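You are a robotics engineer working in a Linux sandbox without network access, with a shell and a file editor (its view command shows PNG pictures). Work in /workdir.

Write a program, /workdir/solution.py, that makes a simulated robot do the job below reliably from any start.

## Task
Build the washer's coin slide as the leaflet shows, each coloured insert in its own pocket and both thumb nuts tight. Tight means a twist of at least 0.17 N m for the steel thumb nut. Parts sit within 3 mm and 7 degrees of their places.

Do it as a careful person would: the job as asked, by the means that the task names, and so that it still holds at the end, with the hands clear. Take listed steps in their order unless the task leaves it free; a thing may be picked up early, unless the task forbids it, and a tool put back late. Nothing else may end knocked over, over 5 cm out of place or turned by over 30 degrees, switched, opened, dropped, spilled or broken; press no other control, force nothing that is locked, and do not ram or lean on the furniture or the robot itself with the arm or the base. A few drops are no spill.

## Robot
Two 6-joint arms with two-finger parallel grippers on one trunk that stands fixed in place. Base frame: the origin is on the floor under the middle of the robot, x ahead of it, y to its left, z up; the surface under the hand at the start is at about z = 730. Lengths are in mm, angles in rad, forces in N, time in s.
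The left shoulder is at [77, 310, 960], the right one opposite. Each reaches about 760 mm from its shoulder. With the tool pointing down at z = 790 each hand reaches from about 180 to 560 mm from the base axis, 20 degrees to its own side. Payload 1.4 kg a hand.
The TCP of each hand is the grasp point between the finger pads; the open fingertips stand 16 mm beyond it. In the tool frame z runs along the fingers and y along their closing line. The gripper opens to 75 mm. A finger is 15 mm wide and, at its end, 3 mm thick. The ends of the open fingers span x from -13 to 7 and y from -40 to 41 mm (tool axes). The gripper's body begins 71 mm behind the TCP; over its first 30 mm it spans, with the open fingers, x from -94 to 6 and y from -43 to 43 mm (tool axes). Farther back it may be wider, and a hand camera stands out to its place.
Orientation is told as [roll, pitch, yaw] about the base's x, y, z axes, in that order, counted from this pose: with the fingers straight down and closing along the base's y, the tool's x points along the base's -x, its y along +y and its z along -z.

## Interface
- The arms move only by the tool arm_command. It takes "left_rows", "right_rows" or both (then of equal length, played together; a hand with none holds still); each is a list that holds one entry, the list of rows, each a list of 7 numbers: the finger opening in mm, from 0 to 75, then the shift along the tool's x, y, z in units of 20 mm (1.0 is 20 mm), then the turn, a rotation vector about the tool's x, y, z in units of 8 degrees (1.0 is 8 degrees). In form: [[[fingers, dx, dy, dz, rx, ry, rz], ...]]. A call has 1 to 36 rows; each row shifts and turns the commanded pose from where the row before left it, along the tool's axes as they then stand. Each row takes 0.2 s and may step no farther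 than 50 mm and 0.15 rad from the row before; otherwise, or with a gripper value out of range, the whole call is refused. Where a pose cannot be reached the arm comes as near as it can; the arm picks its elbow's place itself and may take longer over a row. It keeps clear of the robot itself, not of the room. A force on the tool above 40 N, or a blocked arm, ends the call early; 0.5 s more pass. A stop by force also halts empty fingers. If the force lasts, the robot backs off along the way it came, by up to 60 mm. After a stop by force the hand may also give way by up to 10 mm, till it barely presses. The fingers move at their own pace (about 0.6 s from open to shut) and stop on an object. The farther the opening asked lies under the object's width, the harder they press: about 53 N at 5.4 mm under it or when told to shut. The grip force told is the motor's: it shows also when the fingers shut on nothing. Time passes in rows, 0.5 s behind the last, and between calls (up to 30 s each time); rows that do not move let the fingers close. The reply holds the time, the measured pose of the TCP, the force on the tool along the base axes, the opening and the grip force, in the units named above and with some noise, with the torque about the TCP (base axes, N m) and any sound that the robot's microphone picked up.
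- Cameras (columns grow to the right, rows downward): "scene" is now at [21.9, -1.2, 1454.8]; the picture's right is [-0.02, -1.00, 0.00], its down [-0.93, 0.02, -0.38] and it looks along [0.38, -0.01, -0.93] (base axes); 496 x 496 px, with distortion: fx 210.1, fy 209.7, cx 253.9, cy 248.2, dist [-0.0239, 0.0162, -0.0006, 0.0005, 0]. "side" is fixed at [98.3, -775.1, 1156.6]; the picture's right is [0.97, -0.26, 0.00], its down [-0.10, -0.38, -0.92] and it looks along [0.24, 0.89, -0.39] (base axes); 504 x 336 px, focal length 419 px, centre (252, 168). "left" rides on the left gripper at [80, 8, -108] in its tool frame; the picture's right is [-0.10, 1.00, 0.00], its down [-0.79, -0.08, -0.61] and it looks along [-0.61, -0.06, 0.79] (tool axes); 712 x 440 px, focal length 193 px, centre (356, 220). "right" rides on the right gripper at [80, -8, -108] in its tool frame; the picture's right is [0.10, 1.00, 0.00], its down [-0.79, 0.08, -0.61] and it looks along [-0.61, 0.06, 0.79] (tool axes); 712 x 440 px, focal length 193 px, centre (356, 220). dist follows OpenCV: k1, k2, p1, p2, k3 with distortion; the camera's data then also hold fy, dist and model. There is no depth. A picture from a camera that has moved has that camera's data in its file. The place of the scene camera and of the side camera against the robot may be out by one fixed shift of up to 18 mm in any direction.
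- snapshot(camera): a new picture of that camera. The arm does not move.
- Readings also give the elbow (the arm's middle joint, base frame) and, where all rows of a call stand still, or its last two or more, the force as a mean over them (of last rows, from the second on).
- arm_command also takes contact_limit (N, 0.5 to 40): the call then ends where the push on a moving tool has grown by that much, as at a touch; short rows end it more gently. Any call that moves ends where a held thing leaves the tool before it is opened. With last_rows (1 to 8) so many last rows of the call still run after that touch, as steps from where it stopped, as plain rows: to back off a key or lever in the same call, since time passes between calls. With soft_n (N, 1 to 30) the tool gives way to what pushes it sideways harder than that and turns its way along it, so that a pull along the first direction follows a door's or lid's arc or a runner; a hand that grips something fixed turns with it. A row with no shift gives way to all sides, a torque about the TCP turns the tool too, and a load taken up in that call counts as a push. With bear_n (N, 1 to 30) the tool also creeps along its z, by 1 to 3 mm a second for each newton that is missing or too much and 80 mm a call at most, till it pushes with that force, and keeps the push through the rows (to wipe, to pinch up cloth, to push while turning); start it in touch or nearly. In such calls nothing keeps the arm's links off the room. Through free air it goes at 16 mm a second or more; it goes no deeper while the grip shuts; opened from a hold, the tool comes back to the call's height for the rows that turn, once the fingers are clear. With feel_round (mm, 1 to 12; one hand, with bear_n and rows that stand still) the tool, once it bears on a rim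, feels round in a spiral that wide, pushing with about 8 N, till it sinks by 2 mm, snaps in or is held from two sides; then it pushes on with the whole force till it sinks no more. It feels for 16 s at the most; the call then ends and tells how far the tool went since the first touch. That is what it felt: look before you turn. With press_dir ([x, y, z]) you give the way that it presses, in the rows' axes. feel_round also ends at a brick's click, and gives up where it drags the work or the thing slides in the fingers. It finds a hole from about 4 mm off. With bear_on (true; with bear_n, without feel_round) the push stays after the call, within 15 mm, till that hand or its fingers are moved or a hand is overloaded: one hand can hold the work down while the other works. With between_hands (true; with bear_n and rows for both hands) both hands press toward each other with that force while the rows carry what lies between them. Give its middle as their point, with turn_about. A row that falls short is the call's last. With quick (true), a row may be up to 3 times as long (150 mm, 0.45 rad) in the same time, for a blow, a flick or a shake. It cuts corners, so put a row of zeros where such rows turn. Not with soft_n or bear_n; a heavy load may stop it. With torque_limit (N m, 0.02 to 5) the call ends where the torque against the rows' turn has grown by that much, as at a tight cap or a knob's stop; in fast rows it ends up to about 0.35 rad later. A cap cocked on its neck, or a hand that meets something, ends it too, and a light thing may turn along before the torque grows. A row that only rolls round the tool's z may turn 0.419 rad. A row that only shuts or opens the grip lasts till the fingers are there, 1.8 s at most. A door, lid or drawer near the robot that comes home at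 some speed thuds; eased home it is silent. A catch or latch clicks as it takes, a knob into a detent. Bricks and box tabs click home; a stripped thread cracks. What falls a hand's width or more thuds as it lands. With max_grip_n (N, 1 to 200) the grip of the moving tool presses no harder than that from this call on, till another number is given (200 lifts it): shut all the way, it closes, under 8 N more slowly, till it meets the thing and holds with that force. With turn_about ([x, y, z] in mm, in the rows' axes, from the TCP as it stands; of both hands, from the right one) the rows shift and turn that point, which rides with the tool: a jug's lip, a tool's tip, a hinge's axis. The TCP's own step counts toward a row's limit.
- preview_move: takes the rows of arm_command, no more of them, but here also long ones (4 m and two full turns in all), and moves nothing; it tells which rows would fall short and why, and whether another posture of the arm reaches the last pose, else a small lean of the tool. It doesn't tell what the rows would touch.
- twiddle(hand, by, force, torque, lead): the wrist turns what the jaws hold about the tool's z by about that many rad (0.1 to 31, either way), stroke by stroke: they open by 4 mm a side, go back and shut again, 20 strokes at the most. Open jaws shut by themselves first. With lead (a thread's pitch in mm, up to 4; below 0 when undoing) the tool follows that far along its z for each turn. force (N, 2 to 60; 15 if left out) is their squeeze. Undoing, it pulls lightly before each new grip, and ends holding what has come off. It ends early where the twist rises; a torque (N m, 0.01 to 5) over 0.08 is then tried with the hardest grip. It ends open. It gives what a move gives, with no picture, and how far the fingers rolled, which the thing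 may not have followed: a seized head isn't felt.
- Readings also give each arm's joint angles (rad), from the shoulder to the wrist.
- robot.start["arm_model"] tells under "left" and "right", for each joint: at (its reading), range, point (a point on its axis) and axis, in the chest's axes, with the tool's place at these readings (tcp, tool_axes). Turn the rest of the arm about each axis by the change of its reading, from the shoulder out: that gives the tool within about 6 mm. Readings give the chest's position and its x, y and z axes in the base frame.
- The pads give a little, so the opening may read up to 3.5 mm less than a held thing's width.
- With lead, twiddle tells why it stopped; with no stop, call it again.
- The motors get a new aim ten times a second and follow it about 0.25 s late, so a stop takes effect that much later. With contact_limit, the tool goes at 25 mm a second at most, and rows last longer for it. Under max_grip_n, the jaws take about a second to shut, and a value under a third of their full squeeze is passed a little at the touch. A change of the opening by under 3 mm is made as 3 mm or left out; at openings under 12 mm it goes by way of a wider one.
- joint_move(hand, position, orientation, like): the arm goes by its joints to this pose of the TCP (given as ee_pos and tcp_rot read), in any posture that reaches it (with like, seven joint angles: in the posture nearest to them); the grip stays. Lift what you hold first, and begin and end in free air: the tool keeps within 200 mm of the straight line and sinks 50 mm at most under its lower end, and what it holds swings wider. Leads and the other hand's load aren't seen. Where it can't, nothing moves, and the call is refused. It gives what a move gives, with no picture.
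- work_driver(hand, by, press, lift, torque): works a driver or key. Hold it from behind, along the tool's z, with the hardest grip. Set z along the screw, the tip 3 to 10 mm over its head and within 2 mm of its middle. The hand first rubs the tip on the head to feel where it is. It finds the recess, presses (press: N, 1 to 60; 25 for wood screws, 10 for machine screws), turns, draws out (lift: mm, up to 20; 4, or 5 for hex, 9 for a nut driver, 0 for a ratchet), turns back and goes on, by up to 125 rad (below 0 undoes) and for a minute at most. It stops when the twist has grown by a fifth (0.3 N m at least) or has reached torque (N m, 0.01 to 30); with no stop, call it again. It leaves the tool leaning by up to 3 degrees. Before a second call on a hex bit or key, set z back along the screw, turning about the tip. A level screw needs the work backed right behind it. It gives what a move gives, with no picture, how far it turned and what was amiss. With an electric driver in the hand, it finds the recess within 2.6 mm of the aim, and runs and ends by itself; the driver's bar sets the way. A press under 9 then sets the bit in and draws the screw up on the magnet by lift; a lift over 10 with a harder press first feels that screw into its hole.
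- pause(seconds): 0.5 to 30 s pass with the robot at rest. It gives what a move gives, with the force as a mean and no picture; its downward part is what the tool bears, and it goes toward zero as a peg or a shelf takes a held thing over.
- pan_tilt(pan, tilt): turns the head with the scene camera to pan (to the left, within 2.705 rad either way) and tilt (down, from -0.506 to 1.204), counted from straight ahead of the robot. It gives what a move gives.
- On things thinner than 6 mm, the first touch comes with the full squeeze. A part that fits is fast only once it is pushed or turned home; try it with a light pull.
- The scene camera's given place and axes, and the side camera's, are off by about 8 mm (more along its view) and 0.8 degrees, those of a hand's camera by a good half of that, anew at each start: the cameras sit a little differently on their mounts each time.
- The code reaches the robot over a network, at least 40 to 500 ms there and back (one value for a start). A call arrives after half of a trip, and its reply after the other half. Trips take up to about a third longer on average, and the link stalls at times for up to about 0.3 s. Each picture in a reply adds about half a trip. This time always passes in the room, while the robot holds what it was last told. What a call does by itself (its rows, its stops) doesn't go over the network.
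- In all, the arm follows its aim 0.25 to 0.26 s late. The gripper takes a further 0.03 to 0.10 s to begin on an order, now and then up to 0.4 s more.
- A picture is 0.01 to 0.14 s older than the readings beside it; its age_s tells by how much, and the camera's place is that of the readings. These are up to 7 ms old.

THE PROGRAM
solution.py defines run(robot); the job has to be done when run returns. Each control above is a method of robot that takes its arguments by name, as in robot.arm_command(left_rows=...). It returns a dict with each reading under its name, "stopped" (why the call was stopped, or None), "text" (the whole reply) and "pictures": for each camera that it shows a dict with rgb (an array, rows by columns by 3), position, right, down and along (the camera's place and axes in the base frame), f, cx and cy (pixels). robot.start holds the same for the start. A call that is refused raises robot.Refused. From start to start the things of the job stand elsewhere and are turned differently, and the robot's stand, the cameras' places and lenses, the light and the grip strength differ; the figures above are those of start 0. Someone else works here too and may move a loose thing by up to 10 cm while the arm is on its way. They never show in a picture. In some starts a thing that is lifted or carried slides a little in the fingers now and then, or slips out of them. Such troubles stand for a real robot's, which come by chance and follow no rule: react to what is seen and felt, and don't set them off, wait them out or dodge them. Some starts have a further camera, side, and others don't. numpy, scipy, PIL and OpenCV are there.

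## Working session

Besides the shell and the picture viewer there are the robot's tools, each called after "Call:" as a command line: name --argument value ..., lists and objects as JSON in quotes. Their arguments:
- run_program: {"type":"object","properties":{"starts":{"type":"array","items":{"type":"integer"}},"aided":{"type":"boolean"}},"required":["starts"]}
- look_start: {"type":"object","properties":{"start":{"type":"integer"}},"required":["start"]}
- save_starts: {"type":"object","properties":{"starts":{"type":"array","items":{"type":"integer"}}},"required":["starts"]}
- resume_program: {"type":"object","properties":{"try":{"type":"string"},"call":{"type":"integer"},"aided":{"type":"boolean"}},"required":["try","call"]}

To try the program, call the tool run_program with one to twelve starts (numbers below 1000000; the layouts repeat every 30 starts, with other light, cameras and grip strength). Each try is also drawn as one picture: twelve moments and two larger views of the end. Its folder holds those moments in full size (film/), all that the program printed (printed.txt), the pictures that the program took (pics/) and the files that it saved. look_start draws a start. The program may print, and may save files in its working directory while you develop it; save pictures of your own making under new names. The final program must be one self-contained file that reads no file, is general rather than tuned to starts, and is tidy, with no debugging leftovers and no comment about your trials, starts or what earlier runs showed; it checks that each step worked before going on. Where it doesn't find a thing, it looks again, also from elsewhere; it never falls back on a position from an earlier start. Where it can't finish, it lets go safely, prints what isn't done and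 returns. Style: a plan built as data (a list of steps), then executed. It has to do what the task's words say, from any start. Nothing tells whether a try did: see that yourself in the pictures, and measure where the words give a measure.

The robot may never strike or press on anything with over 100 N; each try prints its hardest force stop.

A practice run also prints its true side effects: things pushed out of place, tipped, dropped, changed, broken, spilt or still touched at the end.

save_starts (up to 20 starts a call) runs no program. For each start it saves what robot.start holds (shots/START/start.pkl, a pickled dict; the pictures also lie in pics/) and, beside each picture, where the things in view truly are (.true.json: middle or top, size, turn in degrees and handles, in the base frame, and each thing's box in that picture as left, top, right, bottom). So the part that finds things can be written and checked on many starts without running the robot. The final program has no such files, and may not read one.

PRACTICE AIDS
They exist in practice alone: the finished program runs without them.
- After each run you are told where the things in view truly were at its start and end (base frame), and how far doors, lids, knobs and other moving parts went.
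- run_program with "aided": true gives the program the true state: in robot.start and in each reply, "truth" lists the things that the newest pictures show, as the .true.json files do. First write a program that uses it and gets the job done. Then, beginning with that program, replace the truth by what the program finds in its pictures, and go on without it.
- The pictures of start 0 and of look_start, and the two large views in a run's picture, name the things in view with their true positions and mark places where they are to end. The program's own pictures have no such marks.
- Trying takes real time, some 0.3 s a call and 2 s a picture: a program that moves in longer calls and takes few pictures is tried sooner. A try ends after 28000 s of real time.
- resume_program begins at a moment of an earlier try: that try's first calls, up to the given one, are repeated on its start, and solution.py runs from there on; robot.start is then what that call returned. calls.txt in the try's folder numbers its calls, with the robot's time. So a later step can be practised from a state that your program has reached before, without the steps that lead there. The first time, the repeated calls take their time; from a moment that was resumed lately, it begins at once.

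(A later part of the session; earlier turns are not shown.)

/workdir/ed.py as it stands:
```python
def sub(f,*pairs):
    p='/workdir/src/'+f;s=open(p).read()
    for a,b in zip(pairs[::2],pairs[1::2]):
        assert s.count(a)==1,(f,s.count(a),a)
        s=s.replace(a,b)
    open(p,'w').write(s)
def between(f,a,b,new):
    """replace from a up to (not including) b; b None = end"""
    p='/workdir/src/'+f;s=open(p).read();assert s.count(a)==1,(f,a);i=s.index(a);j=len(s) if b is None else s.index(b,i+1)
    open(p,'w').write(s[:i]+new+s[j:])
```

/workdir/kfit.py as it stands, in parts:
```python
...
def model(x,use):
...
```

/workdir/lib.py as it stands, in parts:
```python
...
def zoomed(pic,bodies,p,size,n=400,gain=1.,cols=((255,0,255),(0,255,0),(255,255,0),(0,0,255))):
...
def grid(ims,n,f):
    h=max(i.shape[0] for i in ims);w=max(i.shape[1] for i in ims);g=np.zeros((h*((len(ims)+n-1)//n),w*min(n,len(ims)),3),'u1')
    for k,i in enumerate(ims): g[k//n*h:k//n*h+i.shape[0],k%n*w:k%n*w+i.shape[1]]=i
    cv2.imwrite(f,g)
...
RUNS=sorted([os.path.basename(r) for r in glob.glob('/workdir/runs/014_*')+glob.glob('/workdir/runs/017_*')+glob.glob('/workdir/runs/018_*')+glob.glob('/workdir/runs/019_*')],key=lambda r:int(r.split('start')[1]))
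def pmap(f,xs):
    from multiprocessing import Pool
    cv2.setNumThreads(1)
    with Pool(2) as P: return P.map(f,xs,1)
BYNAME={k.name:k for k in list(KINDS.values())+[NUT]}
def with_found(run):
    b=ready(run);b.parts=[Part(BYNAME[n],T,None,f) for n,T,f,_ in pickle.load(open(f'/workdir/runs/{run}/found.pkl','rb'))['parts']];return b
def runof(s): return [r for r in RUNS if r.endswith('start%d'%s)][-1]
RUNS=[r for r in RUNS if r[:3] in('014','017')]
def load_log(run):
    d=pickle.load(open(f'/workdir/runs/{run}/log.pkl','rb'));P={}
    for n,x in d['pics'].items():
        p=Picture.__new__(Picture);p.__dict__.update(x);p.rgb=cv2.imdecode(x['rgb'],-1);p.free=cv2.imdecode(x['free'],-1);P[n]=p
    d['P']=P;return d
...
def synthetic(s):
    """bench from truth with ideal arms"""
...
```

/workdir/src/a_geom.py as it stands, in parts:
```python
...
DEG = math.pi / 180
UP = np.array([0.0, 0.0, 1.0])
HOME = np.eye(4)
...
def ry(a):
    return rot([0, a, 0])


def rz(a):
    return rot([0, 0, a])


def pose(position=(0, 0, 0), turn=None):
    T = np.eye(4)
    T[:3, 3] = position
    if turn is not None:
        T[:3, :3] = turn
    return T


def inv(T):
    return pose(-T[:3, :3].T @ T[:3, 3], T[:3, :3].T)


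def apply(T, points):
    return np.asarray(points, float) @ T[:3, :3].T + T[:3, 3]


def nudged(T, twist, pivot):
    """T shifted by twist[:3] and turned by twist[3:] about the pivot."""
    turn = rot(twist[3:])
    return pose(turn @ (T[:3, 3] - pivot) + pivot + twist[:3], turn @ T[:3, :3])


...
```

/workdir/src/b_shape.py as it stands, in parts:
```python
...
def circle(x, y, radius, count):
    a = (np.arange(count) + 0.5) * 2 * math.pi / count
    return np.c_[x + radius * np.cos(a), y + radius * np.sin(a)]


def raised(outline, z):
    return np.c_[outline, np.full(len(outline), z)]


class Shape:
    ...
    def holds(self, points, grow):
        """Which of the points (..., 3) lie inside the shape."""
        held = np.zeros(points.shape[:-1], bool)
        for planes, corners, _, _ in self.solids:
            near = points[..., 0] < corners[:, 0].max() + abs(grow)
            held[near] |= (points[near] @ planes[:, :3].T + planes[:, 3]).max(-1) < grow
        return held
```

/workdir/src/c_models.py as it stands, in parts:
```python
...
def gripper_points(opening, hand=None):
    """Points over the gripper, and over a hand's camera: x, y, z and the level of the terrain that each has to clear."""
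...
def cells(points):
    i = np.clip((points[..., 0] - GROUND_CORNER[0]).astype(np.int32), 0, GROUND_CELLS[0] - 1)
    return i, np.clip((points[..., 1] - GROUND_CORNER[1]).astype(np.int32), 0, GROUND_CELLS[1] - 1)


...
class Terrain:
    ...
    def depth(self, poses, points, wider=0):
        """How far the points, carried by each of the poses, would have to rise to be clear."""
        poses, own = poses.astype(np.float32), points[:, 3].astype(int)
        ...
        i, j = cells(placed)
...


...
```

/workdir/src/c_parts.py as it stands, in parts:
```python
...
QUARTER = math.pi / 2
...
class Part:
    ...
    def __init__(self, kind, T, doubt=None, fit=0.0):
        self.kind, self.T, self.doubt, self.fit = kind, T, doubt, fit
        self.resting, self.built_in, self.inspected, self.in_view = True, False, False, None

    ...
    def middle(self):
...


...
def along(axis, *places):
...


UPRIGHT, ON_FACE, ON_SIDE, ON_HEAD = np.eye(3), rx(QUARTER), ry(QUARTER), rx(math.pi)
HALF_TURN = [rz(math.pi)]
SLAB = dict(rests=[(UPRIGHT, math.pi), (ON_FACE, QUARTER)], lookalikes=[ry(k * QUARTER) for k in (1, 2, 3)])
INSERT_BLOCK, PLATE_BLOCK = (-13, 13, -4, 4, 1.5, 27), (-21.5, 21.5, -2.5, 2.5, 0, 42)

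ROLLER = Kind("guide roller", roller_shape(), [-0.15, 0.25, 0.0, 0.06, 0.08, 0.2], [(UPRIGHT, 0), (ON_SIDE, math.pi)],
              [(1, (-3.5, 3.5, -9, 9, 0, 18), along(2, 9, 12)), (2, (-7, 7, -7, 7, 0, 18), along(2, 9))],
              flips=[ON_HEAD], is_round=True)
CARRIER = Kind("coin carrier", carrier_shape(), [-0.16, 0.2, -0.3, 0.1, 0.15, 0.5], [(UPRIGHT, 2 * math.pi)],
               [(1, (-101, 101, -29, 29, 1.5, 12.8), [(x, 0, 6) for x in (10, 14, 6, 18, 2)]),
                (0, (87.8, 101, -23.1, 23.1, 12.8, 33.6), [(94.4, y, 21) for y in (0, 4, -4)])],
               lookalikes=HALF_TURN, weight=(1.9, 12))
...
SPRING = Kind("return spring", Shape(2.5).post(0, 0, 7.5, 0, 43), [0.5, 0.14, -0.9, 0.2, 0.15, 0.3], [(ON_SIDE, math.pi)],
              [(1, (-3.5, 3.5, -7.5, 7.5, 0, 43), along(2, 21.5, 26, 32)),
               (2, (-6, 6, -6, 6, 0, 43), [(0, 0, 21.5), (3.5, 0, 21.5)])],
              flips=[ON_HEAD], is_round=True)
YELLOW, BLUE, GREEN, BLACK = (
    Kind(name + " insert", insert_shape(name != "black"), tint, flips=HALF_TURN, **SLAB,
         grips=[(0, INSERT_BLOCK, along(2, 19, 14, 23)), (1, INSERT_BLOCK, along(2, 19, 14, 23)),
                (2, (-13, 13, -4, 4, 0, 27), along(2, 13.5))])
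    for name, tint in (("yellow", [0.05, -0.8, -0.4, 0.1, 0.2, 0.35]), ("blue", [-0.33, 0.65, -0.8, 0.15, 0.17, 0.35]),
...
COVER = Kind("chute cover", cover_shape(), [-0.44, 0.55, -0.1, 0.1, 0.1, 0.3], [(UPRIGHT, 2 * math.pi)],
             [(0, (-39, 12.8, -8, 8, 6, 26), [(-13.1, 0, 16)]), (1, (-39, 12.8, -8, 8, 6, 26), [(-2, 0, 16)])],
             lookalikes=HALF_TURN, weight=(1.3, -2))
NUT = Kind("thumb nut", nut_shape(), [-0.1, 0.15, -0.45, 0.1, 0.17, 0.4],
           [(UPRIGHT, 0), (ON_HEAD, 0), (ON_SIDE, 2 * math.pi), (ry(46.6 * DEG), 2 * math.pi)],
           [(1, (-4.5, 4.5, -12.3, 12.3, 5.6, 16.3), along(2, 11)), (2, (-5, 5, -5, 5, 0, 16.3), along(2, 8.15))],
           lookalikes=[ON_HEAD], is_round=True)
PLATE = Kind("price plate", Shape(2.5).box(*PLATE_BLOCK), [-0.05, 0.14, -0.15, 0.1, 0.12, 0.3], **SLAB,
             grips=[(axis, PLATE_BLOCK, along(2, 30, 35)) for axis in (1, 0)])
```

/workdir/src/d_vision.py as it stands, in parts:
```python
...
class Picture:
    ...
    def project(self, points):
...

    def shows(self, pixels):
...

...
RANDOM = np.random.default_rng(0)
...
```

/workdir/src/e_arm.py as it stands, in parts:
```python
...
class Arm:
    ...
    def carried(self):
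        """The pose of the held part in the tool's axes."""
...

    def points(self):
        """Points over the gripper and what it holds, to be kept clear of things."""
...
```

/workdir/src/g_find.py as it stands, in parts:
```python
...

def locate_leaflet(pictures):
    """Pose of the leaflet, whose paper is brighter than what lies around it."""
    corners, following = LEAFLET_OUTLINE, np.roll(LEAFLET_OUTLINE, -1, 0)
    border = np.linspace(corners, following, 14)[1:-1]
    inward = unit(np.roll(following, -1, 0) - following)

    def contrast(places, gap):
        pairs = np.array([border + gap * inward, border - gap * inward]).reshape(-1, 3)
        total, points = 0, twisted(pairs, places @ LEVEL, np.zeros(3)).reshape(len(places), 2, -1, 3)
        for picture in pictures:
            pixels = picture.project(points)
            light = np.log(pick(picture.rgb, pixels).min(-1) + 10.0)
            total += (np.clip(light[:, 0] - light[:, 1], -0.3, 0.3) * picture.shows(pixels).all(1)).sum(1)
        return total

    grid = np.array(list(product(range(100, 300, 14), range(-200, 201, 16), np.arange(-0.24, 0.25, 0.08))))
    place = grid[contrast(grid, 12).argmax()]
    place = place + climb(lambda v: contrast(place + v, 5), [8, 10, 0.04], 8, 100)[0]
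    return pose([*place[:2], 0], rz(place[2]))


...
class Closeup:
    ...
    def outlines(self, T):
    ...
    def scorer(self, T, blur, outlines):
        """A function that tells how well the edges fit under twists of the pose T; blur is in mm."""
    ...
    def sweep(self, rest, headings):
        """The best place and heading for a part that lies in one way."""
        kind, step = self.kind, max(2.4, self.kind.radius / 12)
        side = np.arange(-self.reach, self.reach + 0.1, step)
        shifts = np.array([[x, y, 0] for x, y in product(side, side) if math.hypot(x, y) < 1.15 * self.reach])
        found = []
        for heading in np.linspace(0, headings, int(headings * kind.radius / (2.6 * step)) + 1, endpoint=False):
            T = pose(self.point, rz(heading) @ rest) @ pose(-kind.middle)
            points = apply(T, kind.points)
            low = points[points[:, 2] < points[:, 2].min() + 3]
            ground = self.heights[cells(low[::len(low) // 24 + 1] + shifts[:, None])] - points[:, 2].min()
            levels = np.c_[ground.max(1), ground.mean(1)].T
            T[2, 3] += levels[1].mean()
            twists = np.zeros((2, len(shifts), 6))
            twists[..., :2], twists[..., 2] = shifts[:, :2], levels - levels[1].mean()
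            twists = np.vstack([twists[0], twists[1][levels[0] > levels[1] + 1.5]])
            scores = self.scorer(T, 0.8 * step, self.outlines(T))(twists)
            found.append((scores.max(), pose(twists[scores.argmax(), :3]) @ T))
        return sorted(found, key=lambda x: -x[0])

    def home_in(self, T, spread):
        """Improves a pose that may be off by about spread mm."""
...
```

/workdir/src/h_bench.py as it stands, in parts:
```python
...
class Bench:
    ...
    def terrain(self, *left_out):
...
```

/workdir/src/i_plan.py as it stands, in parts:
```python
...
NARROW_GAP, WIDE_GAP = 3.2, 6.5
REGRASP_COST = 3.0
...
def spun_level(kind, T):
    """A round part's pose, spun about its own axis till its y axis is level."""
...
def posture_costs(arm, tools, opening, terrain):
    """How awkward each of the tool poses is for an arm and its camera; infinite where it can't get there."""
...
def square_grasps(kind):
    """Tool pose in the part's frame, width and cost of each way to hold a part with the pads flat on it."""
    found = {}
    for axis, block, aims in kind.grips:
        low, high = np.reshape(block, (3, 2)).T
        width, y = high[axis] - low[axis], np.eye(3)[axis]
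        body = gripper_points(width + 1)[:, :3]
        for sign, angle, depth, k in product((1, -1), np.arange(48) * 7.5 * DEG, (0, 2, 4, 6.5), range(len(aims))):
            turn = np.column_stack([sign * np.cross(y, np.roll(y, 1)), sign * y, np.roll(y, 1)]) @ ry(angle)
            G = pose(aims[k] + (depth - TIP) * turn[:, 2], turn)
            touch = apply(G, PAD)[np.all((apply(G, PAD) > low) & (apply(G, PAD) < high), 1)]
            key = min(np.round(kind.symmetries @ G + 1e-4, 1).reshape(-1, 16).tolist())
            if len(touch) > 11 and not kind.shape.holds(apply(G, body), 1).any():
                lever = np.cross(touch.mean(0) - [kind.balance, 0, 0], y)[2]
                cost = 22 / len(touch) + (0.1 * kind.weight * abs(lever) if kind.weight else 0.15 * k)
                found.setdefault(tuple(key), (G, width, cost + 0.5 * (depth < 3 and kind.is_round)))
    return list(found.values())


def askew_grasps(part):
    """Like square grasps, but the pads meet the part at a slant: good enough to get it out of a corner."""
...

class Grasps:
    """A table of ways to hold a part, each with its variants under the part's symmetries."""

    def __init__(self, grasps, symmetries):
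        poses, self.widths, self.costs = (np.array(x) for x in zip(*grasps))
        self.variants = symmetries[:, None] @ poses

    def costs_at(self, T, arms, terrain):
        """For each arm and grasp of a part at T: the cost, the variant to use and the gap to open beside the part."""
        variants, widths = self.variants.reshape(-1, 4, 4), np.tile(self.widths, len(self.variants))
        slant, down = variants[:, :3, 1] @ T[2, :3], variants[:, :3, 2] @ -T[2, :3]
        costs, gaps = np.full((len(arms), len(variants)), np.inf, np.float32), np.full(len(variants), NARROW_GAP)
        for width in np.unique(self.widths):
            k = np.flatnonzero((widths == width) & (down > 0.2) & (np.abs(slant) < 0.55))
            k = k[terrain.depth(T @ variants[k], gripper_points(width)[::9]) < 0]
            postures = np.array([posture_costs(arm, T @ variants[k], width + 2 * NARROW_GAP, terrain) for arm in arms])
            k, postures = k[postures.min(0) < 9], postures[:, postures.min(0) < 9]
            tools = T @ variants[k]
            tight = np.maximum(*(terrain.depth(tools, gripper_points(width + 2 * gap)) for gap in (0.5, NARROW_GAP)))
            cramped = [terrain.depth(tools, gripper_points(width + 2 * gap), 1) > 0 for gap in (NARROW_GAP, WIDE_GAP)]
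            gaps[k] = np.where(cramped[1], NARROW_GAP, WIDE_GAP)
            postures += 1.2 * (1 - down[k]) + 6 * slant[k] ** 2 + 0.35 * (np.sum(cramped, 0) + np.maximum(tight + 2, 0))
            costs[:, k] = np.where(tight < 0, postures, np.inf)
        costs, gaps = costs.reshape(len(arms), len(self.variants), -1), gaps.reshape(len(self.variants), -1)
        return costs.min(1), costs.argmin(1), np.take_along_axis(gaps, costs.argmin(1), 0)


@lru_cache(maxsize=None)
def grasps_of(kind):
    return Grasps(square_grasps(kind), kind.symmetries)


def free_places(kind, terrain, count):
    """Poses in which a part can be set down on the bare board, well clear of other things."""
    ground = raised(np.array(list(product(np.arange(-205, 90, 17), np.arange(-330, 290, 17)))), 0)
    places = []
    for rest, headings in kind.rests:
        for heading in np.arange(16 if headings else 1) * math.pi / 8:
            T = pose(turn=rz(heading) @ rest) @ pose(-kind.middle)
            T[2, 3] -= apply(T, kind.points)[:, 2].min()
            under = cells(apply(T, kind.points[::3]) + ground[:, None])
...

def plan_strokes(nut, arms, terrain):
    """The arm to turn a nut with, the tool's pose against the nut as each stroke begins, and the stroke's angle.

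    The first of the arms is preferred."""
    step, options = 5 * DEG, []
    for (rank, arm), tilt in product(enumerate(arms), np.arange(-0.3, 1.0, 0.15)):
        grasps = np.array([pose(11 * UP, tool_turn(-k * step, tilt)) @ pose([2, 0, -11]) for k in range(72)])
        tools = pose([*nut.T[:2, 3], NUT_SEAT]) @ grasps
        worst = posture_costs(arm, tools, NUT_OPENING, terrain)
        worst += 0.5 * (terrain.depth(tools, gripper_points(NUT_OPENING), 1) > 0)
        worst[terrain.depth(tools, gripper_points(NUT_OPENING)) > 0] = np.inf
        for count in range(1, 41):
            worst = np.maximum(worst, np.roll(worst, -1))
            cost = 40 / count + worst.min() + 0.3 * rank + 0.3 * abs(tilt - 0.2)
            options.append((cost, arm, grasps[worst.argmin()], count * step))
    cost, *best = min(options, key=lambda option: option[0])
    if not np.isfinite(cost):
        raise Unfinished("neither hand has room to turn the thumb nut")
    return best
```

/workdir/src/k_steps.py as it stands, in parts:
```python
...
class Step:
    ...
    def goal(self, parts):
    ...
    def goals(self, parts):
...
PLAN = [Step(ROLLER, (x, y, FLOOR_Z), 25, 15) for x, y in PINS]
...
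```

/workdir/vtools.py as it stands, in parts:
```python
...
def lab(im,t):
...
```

View /workdir/v/a.png

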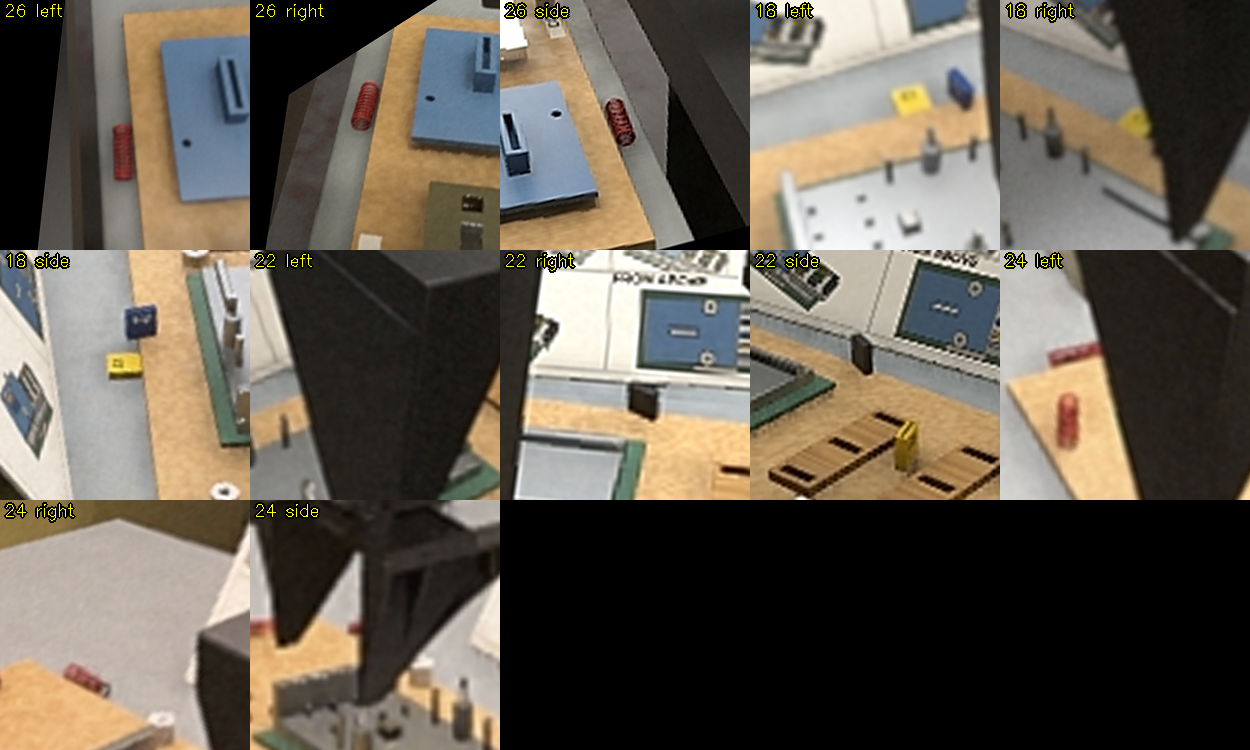

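```bash
cd /workdir && python - <<'E'
from ed import *
between('i_plan.py','class Grasps:','def plan_strokes','''class Grasps:
    """A table of ways to hold a part, each with its variants under the part's symmetries."""

    def __init__(self, grasps, symmetries, square=True):
        poses, self.widths, self.costs = (np.array(x) for x in zip(*grasps))
        self.variants, self.square = symmetries[:, None] @ poses, square


@lru_cache(maxsize=None)
def grasps_of(kind):
    return Grasps(square_grasps(kind), kind.symmetries)


class Station:
    """A pose T at which a part is taken or let go of, and the cost of going on from there.

    For each arm and grasp it has the cost, the variant to use and the gap to open beside the part."""

    def __init__(self, grasps, T, arms, terrain, onward=0.0, final=False):
        self.grasps, self.T, self.arms, self.onward, self.final = grasps, T, arms, onward, final
        variants, widths = grasps.variants.reshape(-1, 4, 4), np.tile(grasps.widths, len(grasps.variants))
        slant, down = variants[:, :3, 1] @ T[2, :3], variants[:, :3, 2] @ -T[2, :3]
        costs, gaps = np.full((len(arms), len(variants)), np.inf, np.float32), np.full(len(variants), NARROW_GAP)
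        for width in np.unique(grasps.widths):
            k = np.flatnonzero((widths == width) & (down > 0.2) & (np.abs(slant) < 0.55))
            k = k[terrain.depth(T @ variants[k], gripper_points(width)[::9]) < 0]
            postures = np.array([posture_costs(arm, T @ variants[k], width + 2 * NARROW_GAP, terrain) for arm in arms])
            k, postures = k[postures.min(0) < 9], postures[:, postures.min(0) < 9]
            tools = T @ variants[k]
            tight = np.maximum(*(terrain.depth(tools, gripper_points(width + 2 * gap)) for gap in (0.5, NARROW_GAP)))
            cramped = [terrain.depth(tools, gripper_points(width + 2 * gap), 1) > 0 for gap in (NARROW_GAP, WIDE_GAP)]
            gaps[k] = np.where(cramped[1], NARROW_GAP, WIDE_GAP)
            postures += 1.2 * (1 - down[k]) + 6 * slant[k] ** 2 + 0.35 * (np.sum(cramped, 0) + np.maximum(tight + 2, 0))
            costs[:, k] = np.where(tight < 0, postures, np.inf)
        costs, gaps = costs.reshape(len(arms), len(grasps.variants), -1), gaps.reshape(len(grasps.variants), -1)
        self.costs, self.variants = costs.min(1), costs.argmin(1)
        self.gaps = np.take_along_axis(gaps, self.variants, 0)

    def tool(self, a, g):
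        return self.T @ self.grasps.variants[self.variants[a, g], g]


class Move:
    """One pick and place: which arm, how it holds the part, and where it lets go of it."""

    def __init__(self, part, start, ends):
        totals = start.costs + start.grasps.costs + np.array([end.costs + end.onward for end in ends])
        e, a, g = np.unravel_index(totals.argmin(), totals.shape)
        self.part, self.arm, self.cost, self.final = part, start.arms[a], totals.min(), ends[e].final
        self.grasp, self.width, self.square = inv(part.T) @ start.tool(a, g), start.grasps.widths[g], start.grasps.square
        self.target, self.gaps = ends[e].tool(a, g) @ inv(self.grasp), (start.gaps[a, g], ends[e].gaps[a, g])


def free_places(kind, terrain, count):
    """Poses in which a part can be set down on the bare board, well clear of other things."""
    ground = raised(np.array(list(product(np.arange(-205, 90, 17), np.arange(-330, 290, 17)))), 0)
    places = []
    for rest, headings in kind.rests[:3]:
        for heading in np.arange(16 if headings else 1) * math.pi / 8:
            T = pose(turn=rz(heading) @ rest) @ pose(-kind.middle)
            T[2, 3] -= apply(T, kind.points)[:, 2].min()
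            under = cells(apply(T, kind.points[::3]) + ground[:, None])
            free = (terrain.levels[2][under].max(1) < 0.1) & (terrain.supports[under].min(1) > -0.1)
            places += [spun_level(kind, pose(point) @ T) for point in ground[free]]
    return [places[k] for k in RANDOM.permutation(len(places))[:count]]


def plan_move(part, goals, arms, terrain):
    """The first move of the cheapest way to bring a part to one of the (pose, cost) goals.

    Where no one grasp serves at both ends, the way leads over places on the board."""
    kind, grasps = part.kind, grasps_of(part.kind)
    start = Station(grasps, spun_level(kind, part.T), arms, terrain)
    ends = [Station(grasps, T, arms, terrain, cost, True) for T, cost in goals]
    move = Move(part, start, ends)
    if move.cost < start.costs.min() + min(end.costs.min() + end.onward for end in ends) + REGRASP_COST:
        return move
    stops = [Station(grasps, T, arms, terrain, np.inf) for T in free_places(kind, terrain, 300)]
    for _ in range(3):
        onward = np.min([end.costs + end.onward for end in ends + stops], 0)
        for stop in stops:
            stop.onward = (stop.costs + grasps.costs + onward).min() + REGRASP_COST
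    move = Move(part, start, ends + stops)
    if np.isfinite(move.cost) or kind.weight or not stops:
        return move
    askew = askew_grasps(part)
    start = Station(Grasps(askew, HOME[None]), part.T, arms, terrain)
    grasps = Grasps([askew[k] for k in np.argsort(start.costs.min(0) + start.grasps.costs)[:30]], kind.symmetries, False)
    return Move(part, Station(grasps, part.T, arms, terrain),
                [Station(grasps, pose(2 * UP) @ stop.T, arms, terrain, stop.onward) for stop in stops])


def plan_rest(arm, terrain):
    """The move that sets down what an arm holds."""
    part = arm.held
    grasps = Grasps([(inv(arm.carried()), round(arm.width), 0)], part.kind.symmetries, False)
    start = Station(grasps, part.T, [arm], terrain)
    start.costs[:] = start.variants[:] = 0
    return Move(part, start, [Station(grasps, pose(lift * UP) @ T, [arm], terrain, lift / 2)
                              for T in [part.origin] + free_places(part.kind, terrain, 60) for lift in (1, 7)])


''')
sub('i_plan.py','for axis, block, aims in kind.grips:\n        low','for rank, (axis, block, aims) in enumerate(kind.grips):\n        low','cost = 22 / len(touch) + (0.1','cost = 22 / len(touch) + 0.5 * rank + (0.1')
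sub('c_parts.py','''[(1, (-101, 101, -29, 29, 1.5, 12.8), [(x, 0, 6) for x in (10, 14, 6, 18, 2)]),
                (0, (87.8, 101, -23.1, 23.1, 12.8, 33.6), [(94.4, y, 21) for y in (0, 4, -4)])],''','''[(0, (87.8, 101, -23.1, 23.1, 12.8, 33.6), [(94.4, y, 21) for y in (0, 4, -4)]),
                (1, (-101, 101, -29, 29, 1.5, 12.8), [(x, 0, 6) for x in (10, 14, 6, 18, 2)])],''',
'''self.resting, self.built_in, self.inspected, self.in_view = True, False, False, None''','''self.resting, self.built_in, self.inspected = True, False, False
        self.origin, self.in_view = T, None''')
E
cat > t34.py <<'E'
from lib import *
def tiltof(T): return round(math.acos(np.clip(-T[2,2],-1,1))/DEG*(1 if T[2,0]>0 else -1))
def go(s):
    b=with_found(runof(s)) if any(r.endswith('start%d'%s) for r in RUNS) else synthetic(s);out=[];t=time.time()
    for st in PLAN:
        c=[p for p in b.parts if p.kind is st.kind and not p.built_in]
        if not c: continue
        p=c[0];terr=b.terrain(p);txt=st.kind.name.split()[-1 if st.kind in(ROLLER,CARRIER,SPRING,COVER,NUT,PLATE) else 0][:4]
        for k in range(5):
            m=plan_move(p,st.goals(b.parts),b.arms,terr)
            if np.isinf(m.cost):
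                g=grasps_of(p.kind);txt+=' NONE(pick %.1f goal %.1f)'%(Station(g,spun_level(p.kind,p.T),b.arms,terr).costs.min(),min(Station(g,T,b.arms,terr).costs.min() for T,_ in st.goals(b.parts)));break
            if k==0: txt+=' %.0f'%m.cost
            txt+=' %s%d>%d w%.0f'%(m.arm.hand[0].upper(),tiltof(p.T@m.grasp),tiltof(m.target@m.grasp),m.width)+'*'*(not m.square);p.T=m.target
            if m.final: break
        p.T=st.goal(b.parts);p.built_in=True
        if 'NONE' in txt or k or m.cost>4 or st.kind is CARRIER: out.append(txt)
    print(s,b.arms[0].model.board[:2,3].round(),'%.0fs'%(time.time()-t),' | '.join(out),flush=True)
if __name__=='__main__':
    t=time.time()
    for k in BYNAME.values(): g=grasps_of(k)
    pmap(go,[int(x) for x in sys.argv[1:]] or range(30))
E
python - <<'E'
from lib import *
ims=[]
for run in ('020_start2','022_start2'):
    d=load_log(run)
    for w,n,k,T in d['seen']:
        if k in('price plate',) or k=='thumb nut' and w=='refit' and run[:3]=='022': ims.append(lab(zoomed(d['P'][n],[],apply(T,BYNAME[k].middle),70 if 'plate' in k else 45,240),f'{n} {w}'))
for s in (2,9):
  b=with_found(runof(s));p=[p for p in b.parts if p.kind is PLATE][0];print(p.T)
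  ims+=[zoomed(q,[],p.middle(),70,240) for q in sorted([q for q in b.pictures if q.shows(q.project(p.middle()[None]))[0]],key=lambda q:-q.pose[0,3])[:2]]
grid(ims,5,'v/a.png')
E
```

```text
[[  -0.     -1.     -0.   -121.98]
 [   1.     -0.     -0.   -290.28]
 [   0.     -0.      1.      0.03]
 [   0.      0.      0.      1.  ]]
[[  -0.     -1.     -0.   -122.2 ]
 [   1.     -0.     -0.   -290.  ]
 [   0.     -0.      1.      0.05]
 [   0.      0.      0.      1.  ]]
```

View /workdir/v/a.png

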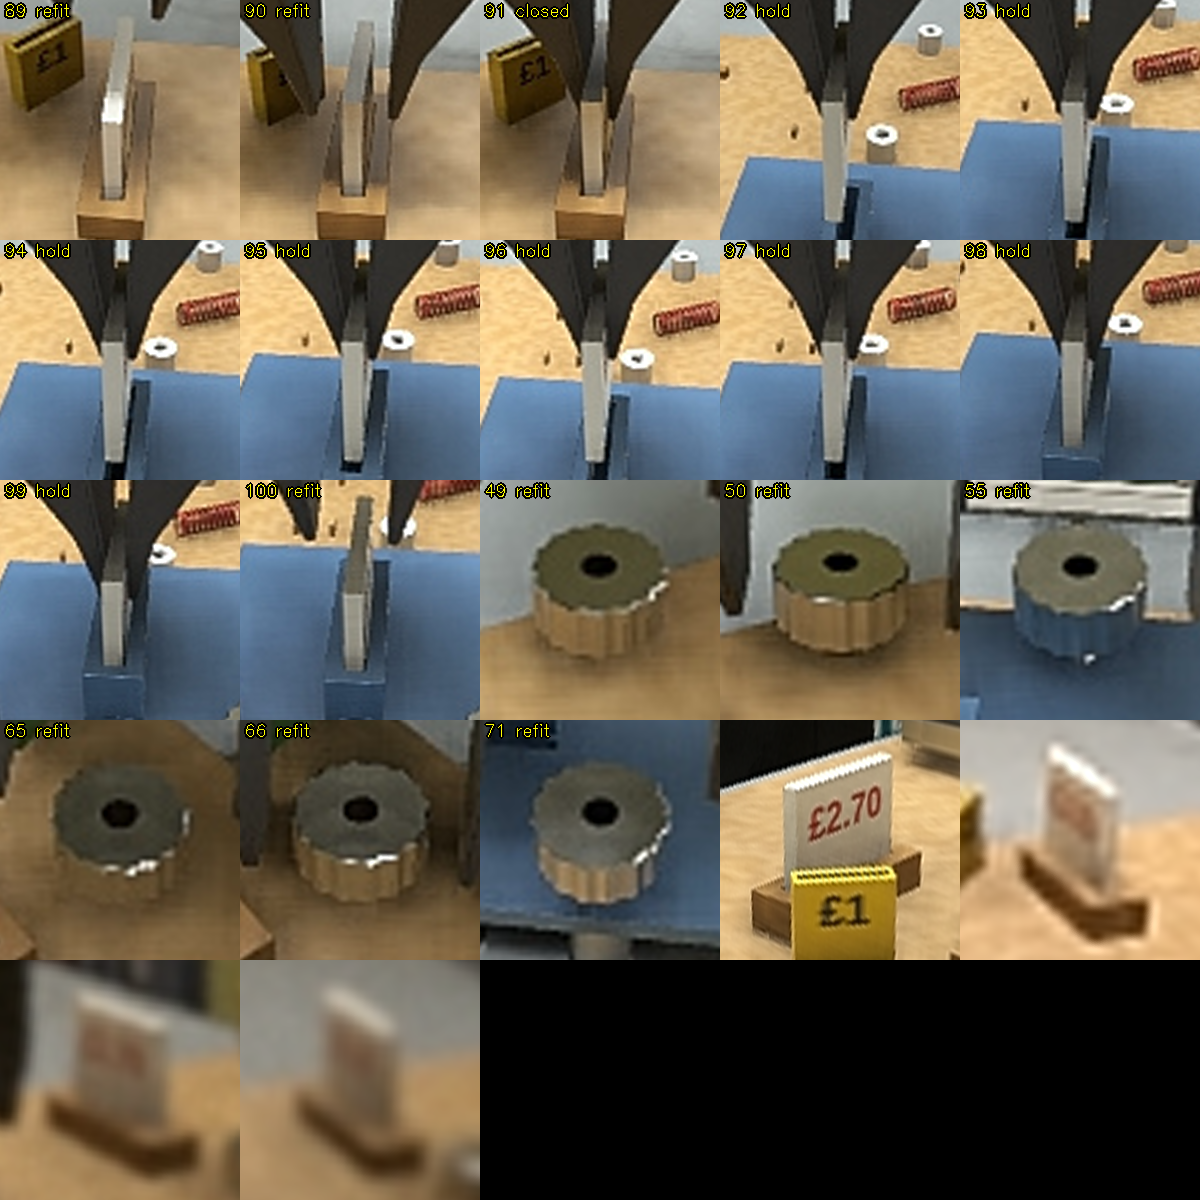

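```bash
cd /workdir && python - <<'E'
from ed import *
between('c_parts.py','SLAB = dict','INSERT_BLOCK, PLATE','QUARTER_TURNS = [ry(k * QUARTER) for k in (1, 2, 3)]\n')
sub('c_parts.py','''tint, flips=HALF_TURN, **SLAB,
         grips=[(0, INSERT_BLOCK, along(2, 19, 14, 23)), (1, INSERT_BLOCK, along(2, 19, 14, 23)),
                (2, (-13, 13, -4, 4, 0, 27), along(2, 13.5))])''','''tint, [(UPRIGHT, math.pi), (ON_FACE, QUARTER)],
         [(0, INSERT_BLOCK, along(2, 19, 14, 23)), (1, INSERT_BLOCK, along(2, 19, 14, 23)),
          (2, (-13, 13, -4, 4, 0, 27), along(2, 13.5))], flips=HALF_TURN, lookalikes=QUARTER_TURNS)''',
'''0.12, 0.3], **SLAB,
             grips=[(axis, PLATE_BLOCK, along(2, 30, 35)) for axis in (1, 0)])''','''0.12, 0.3],
             [(rz(-math.pi), math.pi), (ON_FACE, QUARTER)], [(axis, PLATE_BLOCK, along(2, 30, 35)) for axis in (0, 1)],
             lookalikes=QUARTER_TURNS)''')
E
sed -n 75,200p src/d_vision.py; export OMP_NUM_THREADS=1 OPENBLAS_NUM_THREADS=1; time python t34.py
```

```text
def fill(image, picture, corners, margin, nearest=8.0):
    """Blanks what a convex solid covers; its corners are in the camera's axes."""
    ahead, behind = corners[corners[:, 2] >= nearest], corners[corners[:, 2] < nearest]
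    if len(ahead):
        cuts = [a + (b - a) * (a[2] - nearest) / (a[2] - b[2]) for a in ahead for b in behind]
        outline = cv2.convexHull(np.round(picture.pixels(np.vstack([ahead] + cuts))).astype(np.int32))
        cv2.fillConvexPoly(image, outline, 0)
        cv2.polylines(image, [outline], True, 0, 2 * margin + 1)


def pick(image, pixels, interpolation=cv2.INTER_LINEAR):
    """The image's values at pixels (..., 2); zero outside it."""
    flat = np.asarray(pixels, np.float32).reshape(-1, 2)
    padded = np.zeros((len(flat) // 256 + 1, 256, 2), np.float32)
    padded.reshape(-1, 2)[:len(flat)] = flat
    values = np.concatenate([cv2.remap(image, padded[i:i + 16384], None, interpolation)
                             for i in range(0, len(padded), 16384)])
    return values.reshape((-1,) + image.shape[2:])[:len(flat)].reshape(np.shape(pixels)[:-1] + image.shape[2:])


class Outline:
    """The bits of a body's edges that one picture shows."""

    def __init__(self, picture, shape, T, others=(), reach=np.inf):
        eye = picture.pose[:3, 3]
        rows = shape.seen_from(apply(inv(T), eye))
        points = apply(T, rows[:, :3])
        keep = picture.shows(picture.project(points)) & (np.linalg.norm(points - eye, axis=1) < reach)
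        for other, place in others:
            back = inv(place)
            keep[keep] = ~other.hides(apply(back, points[keep]), apply(back, eye), 0.7)
        self.picture, self.rows, self.share = picture, rows[keep], keep.mean()

    def template(self, T):
        """The bits of edge as points, with the grain that each should lie on, weighted by its length."""
        points = apply(T, self.rows[:, :3])
        along = (self.picture.project(points + 0.1 * self.rows[:, 3:6] @ T[:3, :3].T) - self.picture.project(points)) * 10
        x, y = unit(along).T
        return points, np.c_[y * y - x * x, -2 * x * y] * np.linalg.norm(along, axis=1, keepdims=True) * self.rows[:, 6:]

    def measure(self, T, pivot, spread):
        """Looks for the edges near where they should be.

        Gives the pixels that each bit moves per unit of a twist of the body, how far off it is, its weight,
        and the length of edge that it stands for."""
        picture, camera = self.picture, self.picture.pose
        points = apply(T, self.rows[:, :3])
        local = (points - camera[:3, 3]) @ camera[:3, :3]
        pixels = picture.pixels(local)
        along = (picture.pixels(local + 0.1 * self.rows[:, 3:6] @ T[:3, :3].T @ camera[:3, :3]) - pixels) * 10
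        extent = np.minimum(1.0, np.linalg.norm(along, axis=1) * self.rows[:, 6] / 2.5)
        along = unit(along)
        normal = np.c_[-along[:, 1], along[:, 0]]
        offset, strength = nearest_edge(picture.rgb, pixels, normal, along, spread)
        depth = np.maximum(local[:, 2:], 1.0)
        slope = np.c_[normal, -(normal * local[:, :2]).sum(1, keepdims=True) / depth] * picture.focal[0] / depth
        slope = slope @ camera[:3, :3].T
        weight = extent * np.minimum(strength / 20, 1) / (1 + (offset / (1.5 * spread)) ** 2) ** 2
        return np.c_[slope, np.cross(points - pivot, slope)], offset, weight, extent


def nearest_edge(rgb, pixels, normal, along, spread):
    """Offset along the normal, and strength, of the likeliest step in colour near each pixel."""
    reach = math.ceil(max(2.5, 2.5 * spread))
    offsets = np.arange(-reach - 1, reach + 1.1, 0.5)
    line = pixels[:, None] + offsets[:, None] * normal[:, None]
    profile = sum(pick(rgb, line + s * along[:, None], cv2.INTER_CUBIC).astype(np.float32) for s in (-0.9, 0, 0.9))
    step = np.linalg.norm(profile[:, 2:] - profile[:, :-2], axis=2) / 3
    middle, offsets = step[:, 1:-1], offsets[2:-2]
    peak = (middle > step[:, 2:]) & (middle >= step[:, :-2]) & (middle > 5)
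    score = peak * np.sqrt(middle) * np.exp(-0.5 * (offsets / (1.3 * spread)) ** 2)
    rows, best = np.arange(len(pixels)), score.argmax(1)
    a, b, c = step[rows, best], step[rows, best + 1], step[rows, best + 2]
    found = score[rows, best] > 0
    return found * (offsets[best] + 0.25 * (a - c) / np.minimum(a - 2 * b + c, -1e-6)), found * b


EDGE_NOISE = 0.9


def edge_equations(sightings, pivot, spread):
    """Normal equations of a twist that all the (outline, pose) pairs share, and the share of edge that fits."""
    J, offset, weight, extent = (np.concatenate(x) for x in
                                 zip(*(outline.measure(T, pivot, spread) for outline, T in sightings)))
    weighted = J.T * weight / max(EDGE_NOISE, spread) ** 2 / (1 + weight.sum() / len(sightings) / 150)
    return weighted @ J, weighted @ offset, (weight.sum() + 5) / (extent.sum() + 14)


def spreads(widest):
    """Search widths in pixels, narrowing from the widest."""
    return [s for s in (8, 6, 4.5, 3.3, 2.4, 1.7, 1.2) if s <= widest] + [0.9, 0.6, 0.6]


def align_camera(picture, bodies, others, expected, doubt):
    """Moves the picture's camera so that the bodies' edges fit; doubt is the covariance of its expected pose."""
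    pivot, prior = picture.pose[:3, 3].copy(), np.linalg.inv(doubt)
    for k, spread in enumerate(spreads(np.clip(2 * pixel_doubt(picture, doubt), 1.7, 3.3))):
        if k == 0 or (k % 3 == 0 and spread > 1):
            sightings = [(Outline(picture, shape, T, others + [b for b in bodies if b[1] is not T], 480), T)
                         for shape, T in bodies]
        H, b, fit = edge_equations(sightings, pivot, spread)
        step = np.linalg.solve(H + prior, -b - prior @ twist_between(picture.pose, expected, pivot))
        picture.pose = nudged(picture.pose, step, pivot)
    return H, -b - H @ step, fit


RANDOM = np.random.default_rng(0)


def climb(score, spread, rounds=14, count=300):
    """Random search for the vector that scores best, from zero, first within about the given spread."""
    mean, root = np.zeros(len(spread)), np.diag(spread)
    for _ in range(rounds):
        tried = mean + RANDOM.standard_normal((count, len(spread))) @ root.T
        scores = score(tried)
        elite = tried[np.argsort(-scores)[:count // 8]]
        root = np.linalg.cholesky(0.75 * np.cov(elite.T) + 0.25 * root @ root.T)
        mean = elite.mean(0)
    return mean, scores.max()


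def twisted(points, twists, pivot):
    """The points under each of the twists."""
    turns = Rotation.from_rotvec(twists[:, 3:]).as_matrix().astype(np.float32)
    return (points - pivot).astype(np.float32) @ turns.swapaxes(1, 2) + (pivot + twists[:, None, :3]).astype(np.float32)
1 [508. 113.] 23s roll 6 L-23>-23 w18 R30>-60 w18 | carr 0 R-22>-22 w13 | ratc 7 R18>-8 w51 R30>-60 w51 | yell 7 R-15>-15 w26 L30>-60 w26 | plat 4 R-8>-8 w43 L-8>-8 w43
2 [456.  -9.] 4s carr 2 R8>8 w13 | cove 4 L7>8 w52 L-15>-15 w52
3 [548.   3.] 12s carr 0 R-22>-23 w13 | blac 6 L-56>-56 w12* R-8>-8 w26
0 [475.  56.] 45s carr 0 R-10>0 w13 | blue 7 R-7>-8 w26 R30>-60 w26 | blac 5 R-45>45 w8 R-7>-7 w26 | nut 7 R15>0 w16 L-38>52 w25 | plat 4 R-8>-8 w43 L-15>-15 w43
4 [557.  58.] 8s roll 5 L-53>-52 w18 | carr 0 R-23>-23 w13 | blac 8 R-30>-30 w26 R30>-60 w26 | plat 4 R-8>-8 w43 L-23>-23 w43
6 [544.  16.] 5s carr 0 R-22>-23 w13 | plat 4 R-8>-8 w43 L-30>-30 w43
5 [555.  73.] 16s roll 5 L0>0 w18 L37>-53 w18 | carr 0 R-22>-23 w13 | blac 5 R-45>-45 w8 | nut 7 L-35>45 w25 L-38>53 w25 | plat 4 R-7>-7 w43 L-22>-22 w43
7 [469.  44.] 21s roll 5 L-45>45 w18 | carr 0 R0>0 w13 | ratc 10 R15>15 w51 R30>-60 w51 | plat 4 R-7>-8 w43 L-8>-8 w43
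8 [570. 112.] 16s roll 6 L-30>0 w18 R30>-60 w18 | carr 1 R-30>-30 w13 | yell 5 R-30>-30 w8 L-37>-37 w26 | plat 4 R-8>-8 w43 L-23>-23 w43
10 [543. 110.] 6s carr 0 R-23>-23 w13 | plat 4 R-7>-8 w43 L-23>-23 w43
11 [517.  80.] 8s carr 1 R-24>-15 w13 | ratc 7 R0>0 w51 R30>-60 w51 | plat 4 R-8>-7 w43 L-15>-15 w43
9 [410. -25.] 21s roll 6 L-48>45 w18 | carr 0 R0>0 w13 | blue 5 R8>7 w26
13 [565.  -9.] 12s roll 8 L-17>-7 w18 R30>-60 w18 | carr 0 R-24>-15 w13 | plat 5 R-8>-8 w43 L-38>-38 w43
12 [399.  89.] 23s roll 5 L0>0 w18 L37>-53 w18 | carr 0 R0>0 w13 | gree 6 R22>22 w8 | yell 5 R30>-60 w26 | plat 4 R-7>-8 w43 L0>0 w43
14 [547.  90.] 9s carr 0 R-22>-22 w13 | yell 10 R-30>-30 w27 L30>-60 w26 | plat 4 R-8>-8 w43 L-15>-15 w43
16 [550. 105.] 6s carr 5 L15>15 w58 | blac 6 R0>0 w26 R30>-60 w26
15 [478.  90.] 12s carr 0 R-15>-15 w13 | yell 7 R7>8 w27 R30>-60 w26 | plat 4 R-8>-8 w43 L-8>-8 w43
17 [419. -84.] 15s roll 6 L-8>-8 w18 R30>-60 w18 | carr 0 R0>0 w13 | ratc 7 R-8>-8 w51 R30>-60 w51
19 [573. -28.] 3s carr 0 R-23>-23 w13
20 [552.  10.] 3s carr 0 R-23>-23 w13
18 [398.   2.] 17s carr 0 R0>0 w13 | ratc 12 R-52>38 w51 R-8>-8 w51 R30>-60 w51 | yell NONE(pick inf goal 0.0)
22 [568.  97.] 14s carr NONE(pick 0.0 goal 0.2) | yell 5 R-23>-23 w8 R-38>-38 w26 | blac 9 R-49>-49 w30* R-30>-30 w26
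21 [578.  85.] 20s roll 7 L-30>-30 w18 L38>-52 w18 | roll 6 L15>0 w18 L30>-60 w18 | carr 1 R-30>-30 w13 | ratc 11 R38>-52 w51 L30>-60 w51 | cove 4 L-8>-8 w52 L-30>-30 w52
23 [480. 188.] 20s roll 6 L-23>8 w18 L38>-53 w18 | carr 2 L0>0 w58 | ratc 9 R-38>-38 w51 R30>-60 w51
25 [499.  -7.] 6s carr 0 R0>0 w13 | ratc 7 R8>8 w51 R30>-60 w51
24 [523. -10.] 31s roll 4 L-52>37 w18 | carr 0 R-23>-23 w13 | spri 6 L-30>0 w43 L-15>-15 w15
27 [428. -49.] 4s carr 1 R-15>-15 w13
26 [432.  35.] 28s carr 0 R0>0 w13 | spri 8 L8>-8 w43 L0>0 w15
28 [420. 154.] 16s carr 0 L0>0 w13 | blac 7 R0>0 w26 R30>-60 w26 | blac 4 R23>23 w26 L-8>-8 w26
29 [530.  75.] 15s roll 6 L-30>-30 w18 L30>-60 w18 | carr 0 R-23>-23 w13 | yell 8 R-30>-30 w26 L30>-60 w26
real	3m50.253s
user	7m17.376s
sys	0m1.159s
```

```bash
cd /workdir && python - <<'E'
from ed import *
sub('i_plan.py','''    stops = [Station(grasps, T, arms, terrain, np.inf) for T in free_places(kind, terrain, 300)]
''','''    places = free_places(kind, terrain, 300) + [part.T @ turn for turn in kind.lookalikes if kind.weight]
    stops = [Station(grasps, T, arms, terrain, np.inf) for T in places]
''')
between('g_find.py','            low = points[points[:, 2] < points[:, 2].min() + 3]','        return sorted(found','''            low = points[points[:, 2] < points[:, 2].min() + 3]
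            low = low[::len(low) // 60 + 1]
            rises = self.heights[cells(low + shifts[:, None])] - low[:, 2]
            rises = (rises[:, None] - np.cross(LEANS[:, None], low - self.point)[..., 2]).max(2)
            leans = (rises + 1.5 * LEANS.any(1)).argmin(1)
            level = np.c_[shifts[:, :2], rises[:, 0], 0 * shifts]
            twists = np.vstack([level, np.c_[shifts[:, :2], rises.min(1), LEANS[leans]][leans > 0]])
            T[2, 3] += twists[:, 2].mean()
            twists[:, 2] -= twists[:, 2].mean()
            scores = self.scorer(T, 0.8 * step, self.outlines(T))(twists)
            found.append((scores.max(), nudged(T, twists[scores.argmax()], apply(T, kind.middle))))
''')
sub('g_find.py','''def locate_leaflet''','''LEANS = raised(np.vstack([[0, 0]] + [circle(0, 0, angle, 16) for angle in (0.07, 0.15, 0.26, 0.42)]), 0)


def locate_leaflet''','The best place and heading for a part that lies in one way.','The best places and headings for a part that lies in one way, level or leaning on what is under it.')
E
cat t27.log | cut -c1-220; export OMP_NUM_THREADS=1 OPENBLAS_NUM_THREADS=1; time python t27.py | cut -c1-220
```

```text
0 40s 46 MISS [] nut [-244. -336.    2.] t90 f0.20 | false 0.21 guide roller
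1 46s 58 MISS ['thumb nut'] ratchet e1 t104/21 f0.24 | false 0.14 thumb nut
2 32s 36 MISS [] ratchet e2 t0/0 f0.23 | false 0.18 guide roller
3 35s 39 MISS [] ratchet e1 t0/0 f0.24 | false 0.14 guide roller
4 35s 52 MISS ['thumb nut'] return  e5 t7/20 f0.26 | false 0.15 guide roller
5 48s 47 MISS [] nut [-247. -137.    3.] t163 f0.20 | false 0.18 guide roller
6 39s 43 MISS [] nut [ -61. -365.    1.] t47 f0.44| ratchet e1 t0/0 f0.28 | false 0.24 guide roller
7 33s 40 MISS [] guide r e2 t90/90 f0.25 | false 0.17 thumb nut
8 27s 38 MISS [] guide r e5 t90/90 f0.28 | false 0.19 thumb nut
9 42s 48 MISS [] nut [ -67. -372.    2.] t90 f0.19 | false 0.17 guide roller
10 42s 61 MISS [] return  e4 t0/143 f0.29| ratchet e1 t0/0 f0.27 | false 0.17 guide roller
11 46s 69 MISS [] return  e2 t0/113 f0.48| yellow  e1 t0/0 f0.30| green i e1 t0/0 f0.28| black i e1 t90/90 f0.26 | false 0.15 price plate
12 41s 49 MISS [] yellow  e1 t90/90 f0.25| ratchet e3 t8/19 f0.20 | false 0.16 guide roller
13 50s 77 MISS ['black insert'] nut [-182. -366.    1.] t46 f0.38| chute c e16 t9/8 f0.30| guide r e2 t90/90 f0.29| ratchet e1 t0/0 f0.28 | false 0.23 blue insert
14 49s 42 MISS [] yellow  e2 t90/90 f0.28 | false 0.14 guide roller
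15 28s 35 MISS ['ratchet bar'] return  e3 t0/51 f0.55| nut [-242. -236.   -1.] t15 f0.36 | false 0.10 yellow insert

real	5m29.901s
user	10m25.176s
sys	0m2.416s
0 30s 54 MISS ['price plate'] nut [-245. -336.    1.] t60 f0.19 | false 0.22 guide roller
1 30s 55 MISS ['price plate', 'thumb nut']  | false 0.16 guide roller
3 19s 31 MISS [] price p e0 t180/0 f0.40 | false 0.14 guide roller
2 30s 57 MISS ['price plate'] ratchet e2 t0/0 f0.28| guide r e4 t90/0 f0.18 | false 0.18 guide roller
4 23s 36 MISS ['thumb nut']  | false 0.21 guide roller
5 28s 55 MISS ['price plate'] nut [-246. -133.    2.] t90 f0.20 | false 0.19 guide roller
6 20s 44 MISS [] nut [ -61. -365.    1.] t47 f0.39| price p e9 t5/0 f0.19 | false 0.23 guide roller
8 19s 45 MISS ['price plate'] guide r e5 t90/90 f0.27 | false 0.19 thumb nut
7 25s 49 MISS ['ratchet bar'] price p e0 t90/0 f0.49| guide r e2 t90/90 f0.30| guide r e2 t90/90 f0.26 | false 0.17 thumb nut
9 25s 50 MISS [] nut [ -67. -372.    2.] t90 f0.19| price p e7 t3/0 f0.16 | false 0.22 guide roller
10 25s 60 MISS ['price plate'] return  e4 t0/143 f0.29 | false 0.17 guide roller
12 24s 59 MISS [] yellow  e1 t90/90 f0.25| price p e6 t5/0 f0.16| guide r e12 t59/0 f0.15 | false 0.20 guide roller
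11 35s 78 MISS ['price plate'] return  e2 t0/113 f0.48| yellow  e1 t0/0 f0.29| green i e1 t0/0 f0.28| black i e1 t90/90 f0.26 | false 0.15 price plate
14 18s 37 MISS [] yellow  e2 t90/90 f0.28 | false 0.14 guide roller
13 30s 67 MISS ['price plate', 'black insert'] chute c e13 t9/8 f0.32| nut [-182. -366.    1.] t46 f0.37| guide r e2 t90/90 f0.29 | false 0.16 price plate
15 20s 39 MISS ['price plate'] return  e3 t0/51 f0.54| nut [-242. -236.   -1.] t15 f0.36 | false 0.10 yellow insert
real	3m29.682s
user	6m36.397s
sys	0m1.591s
```

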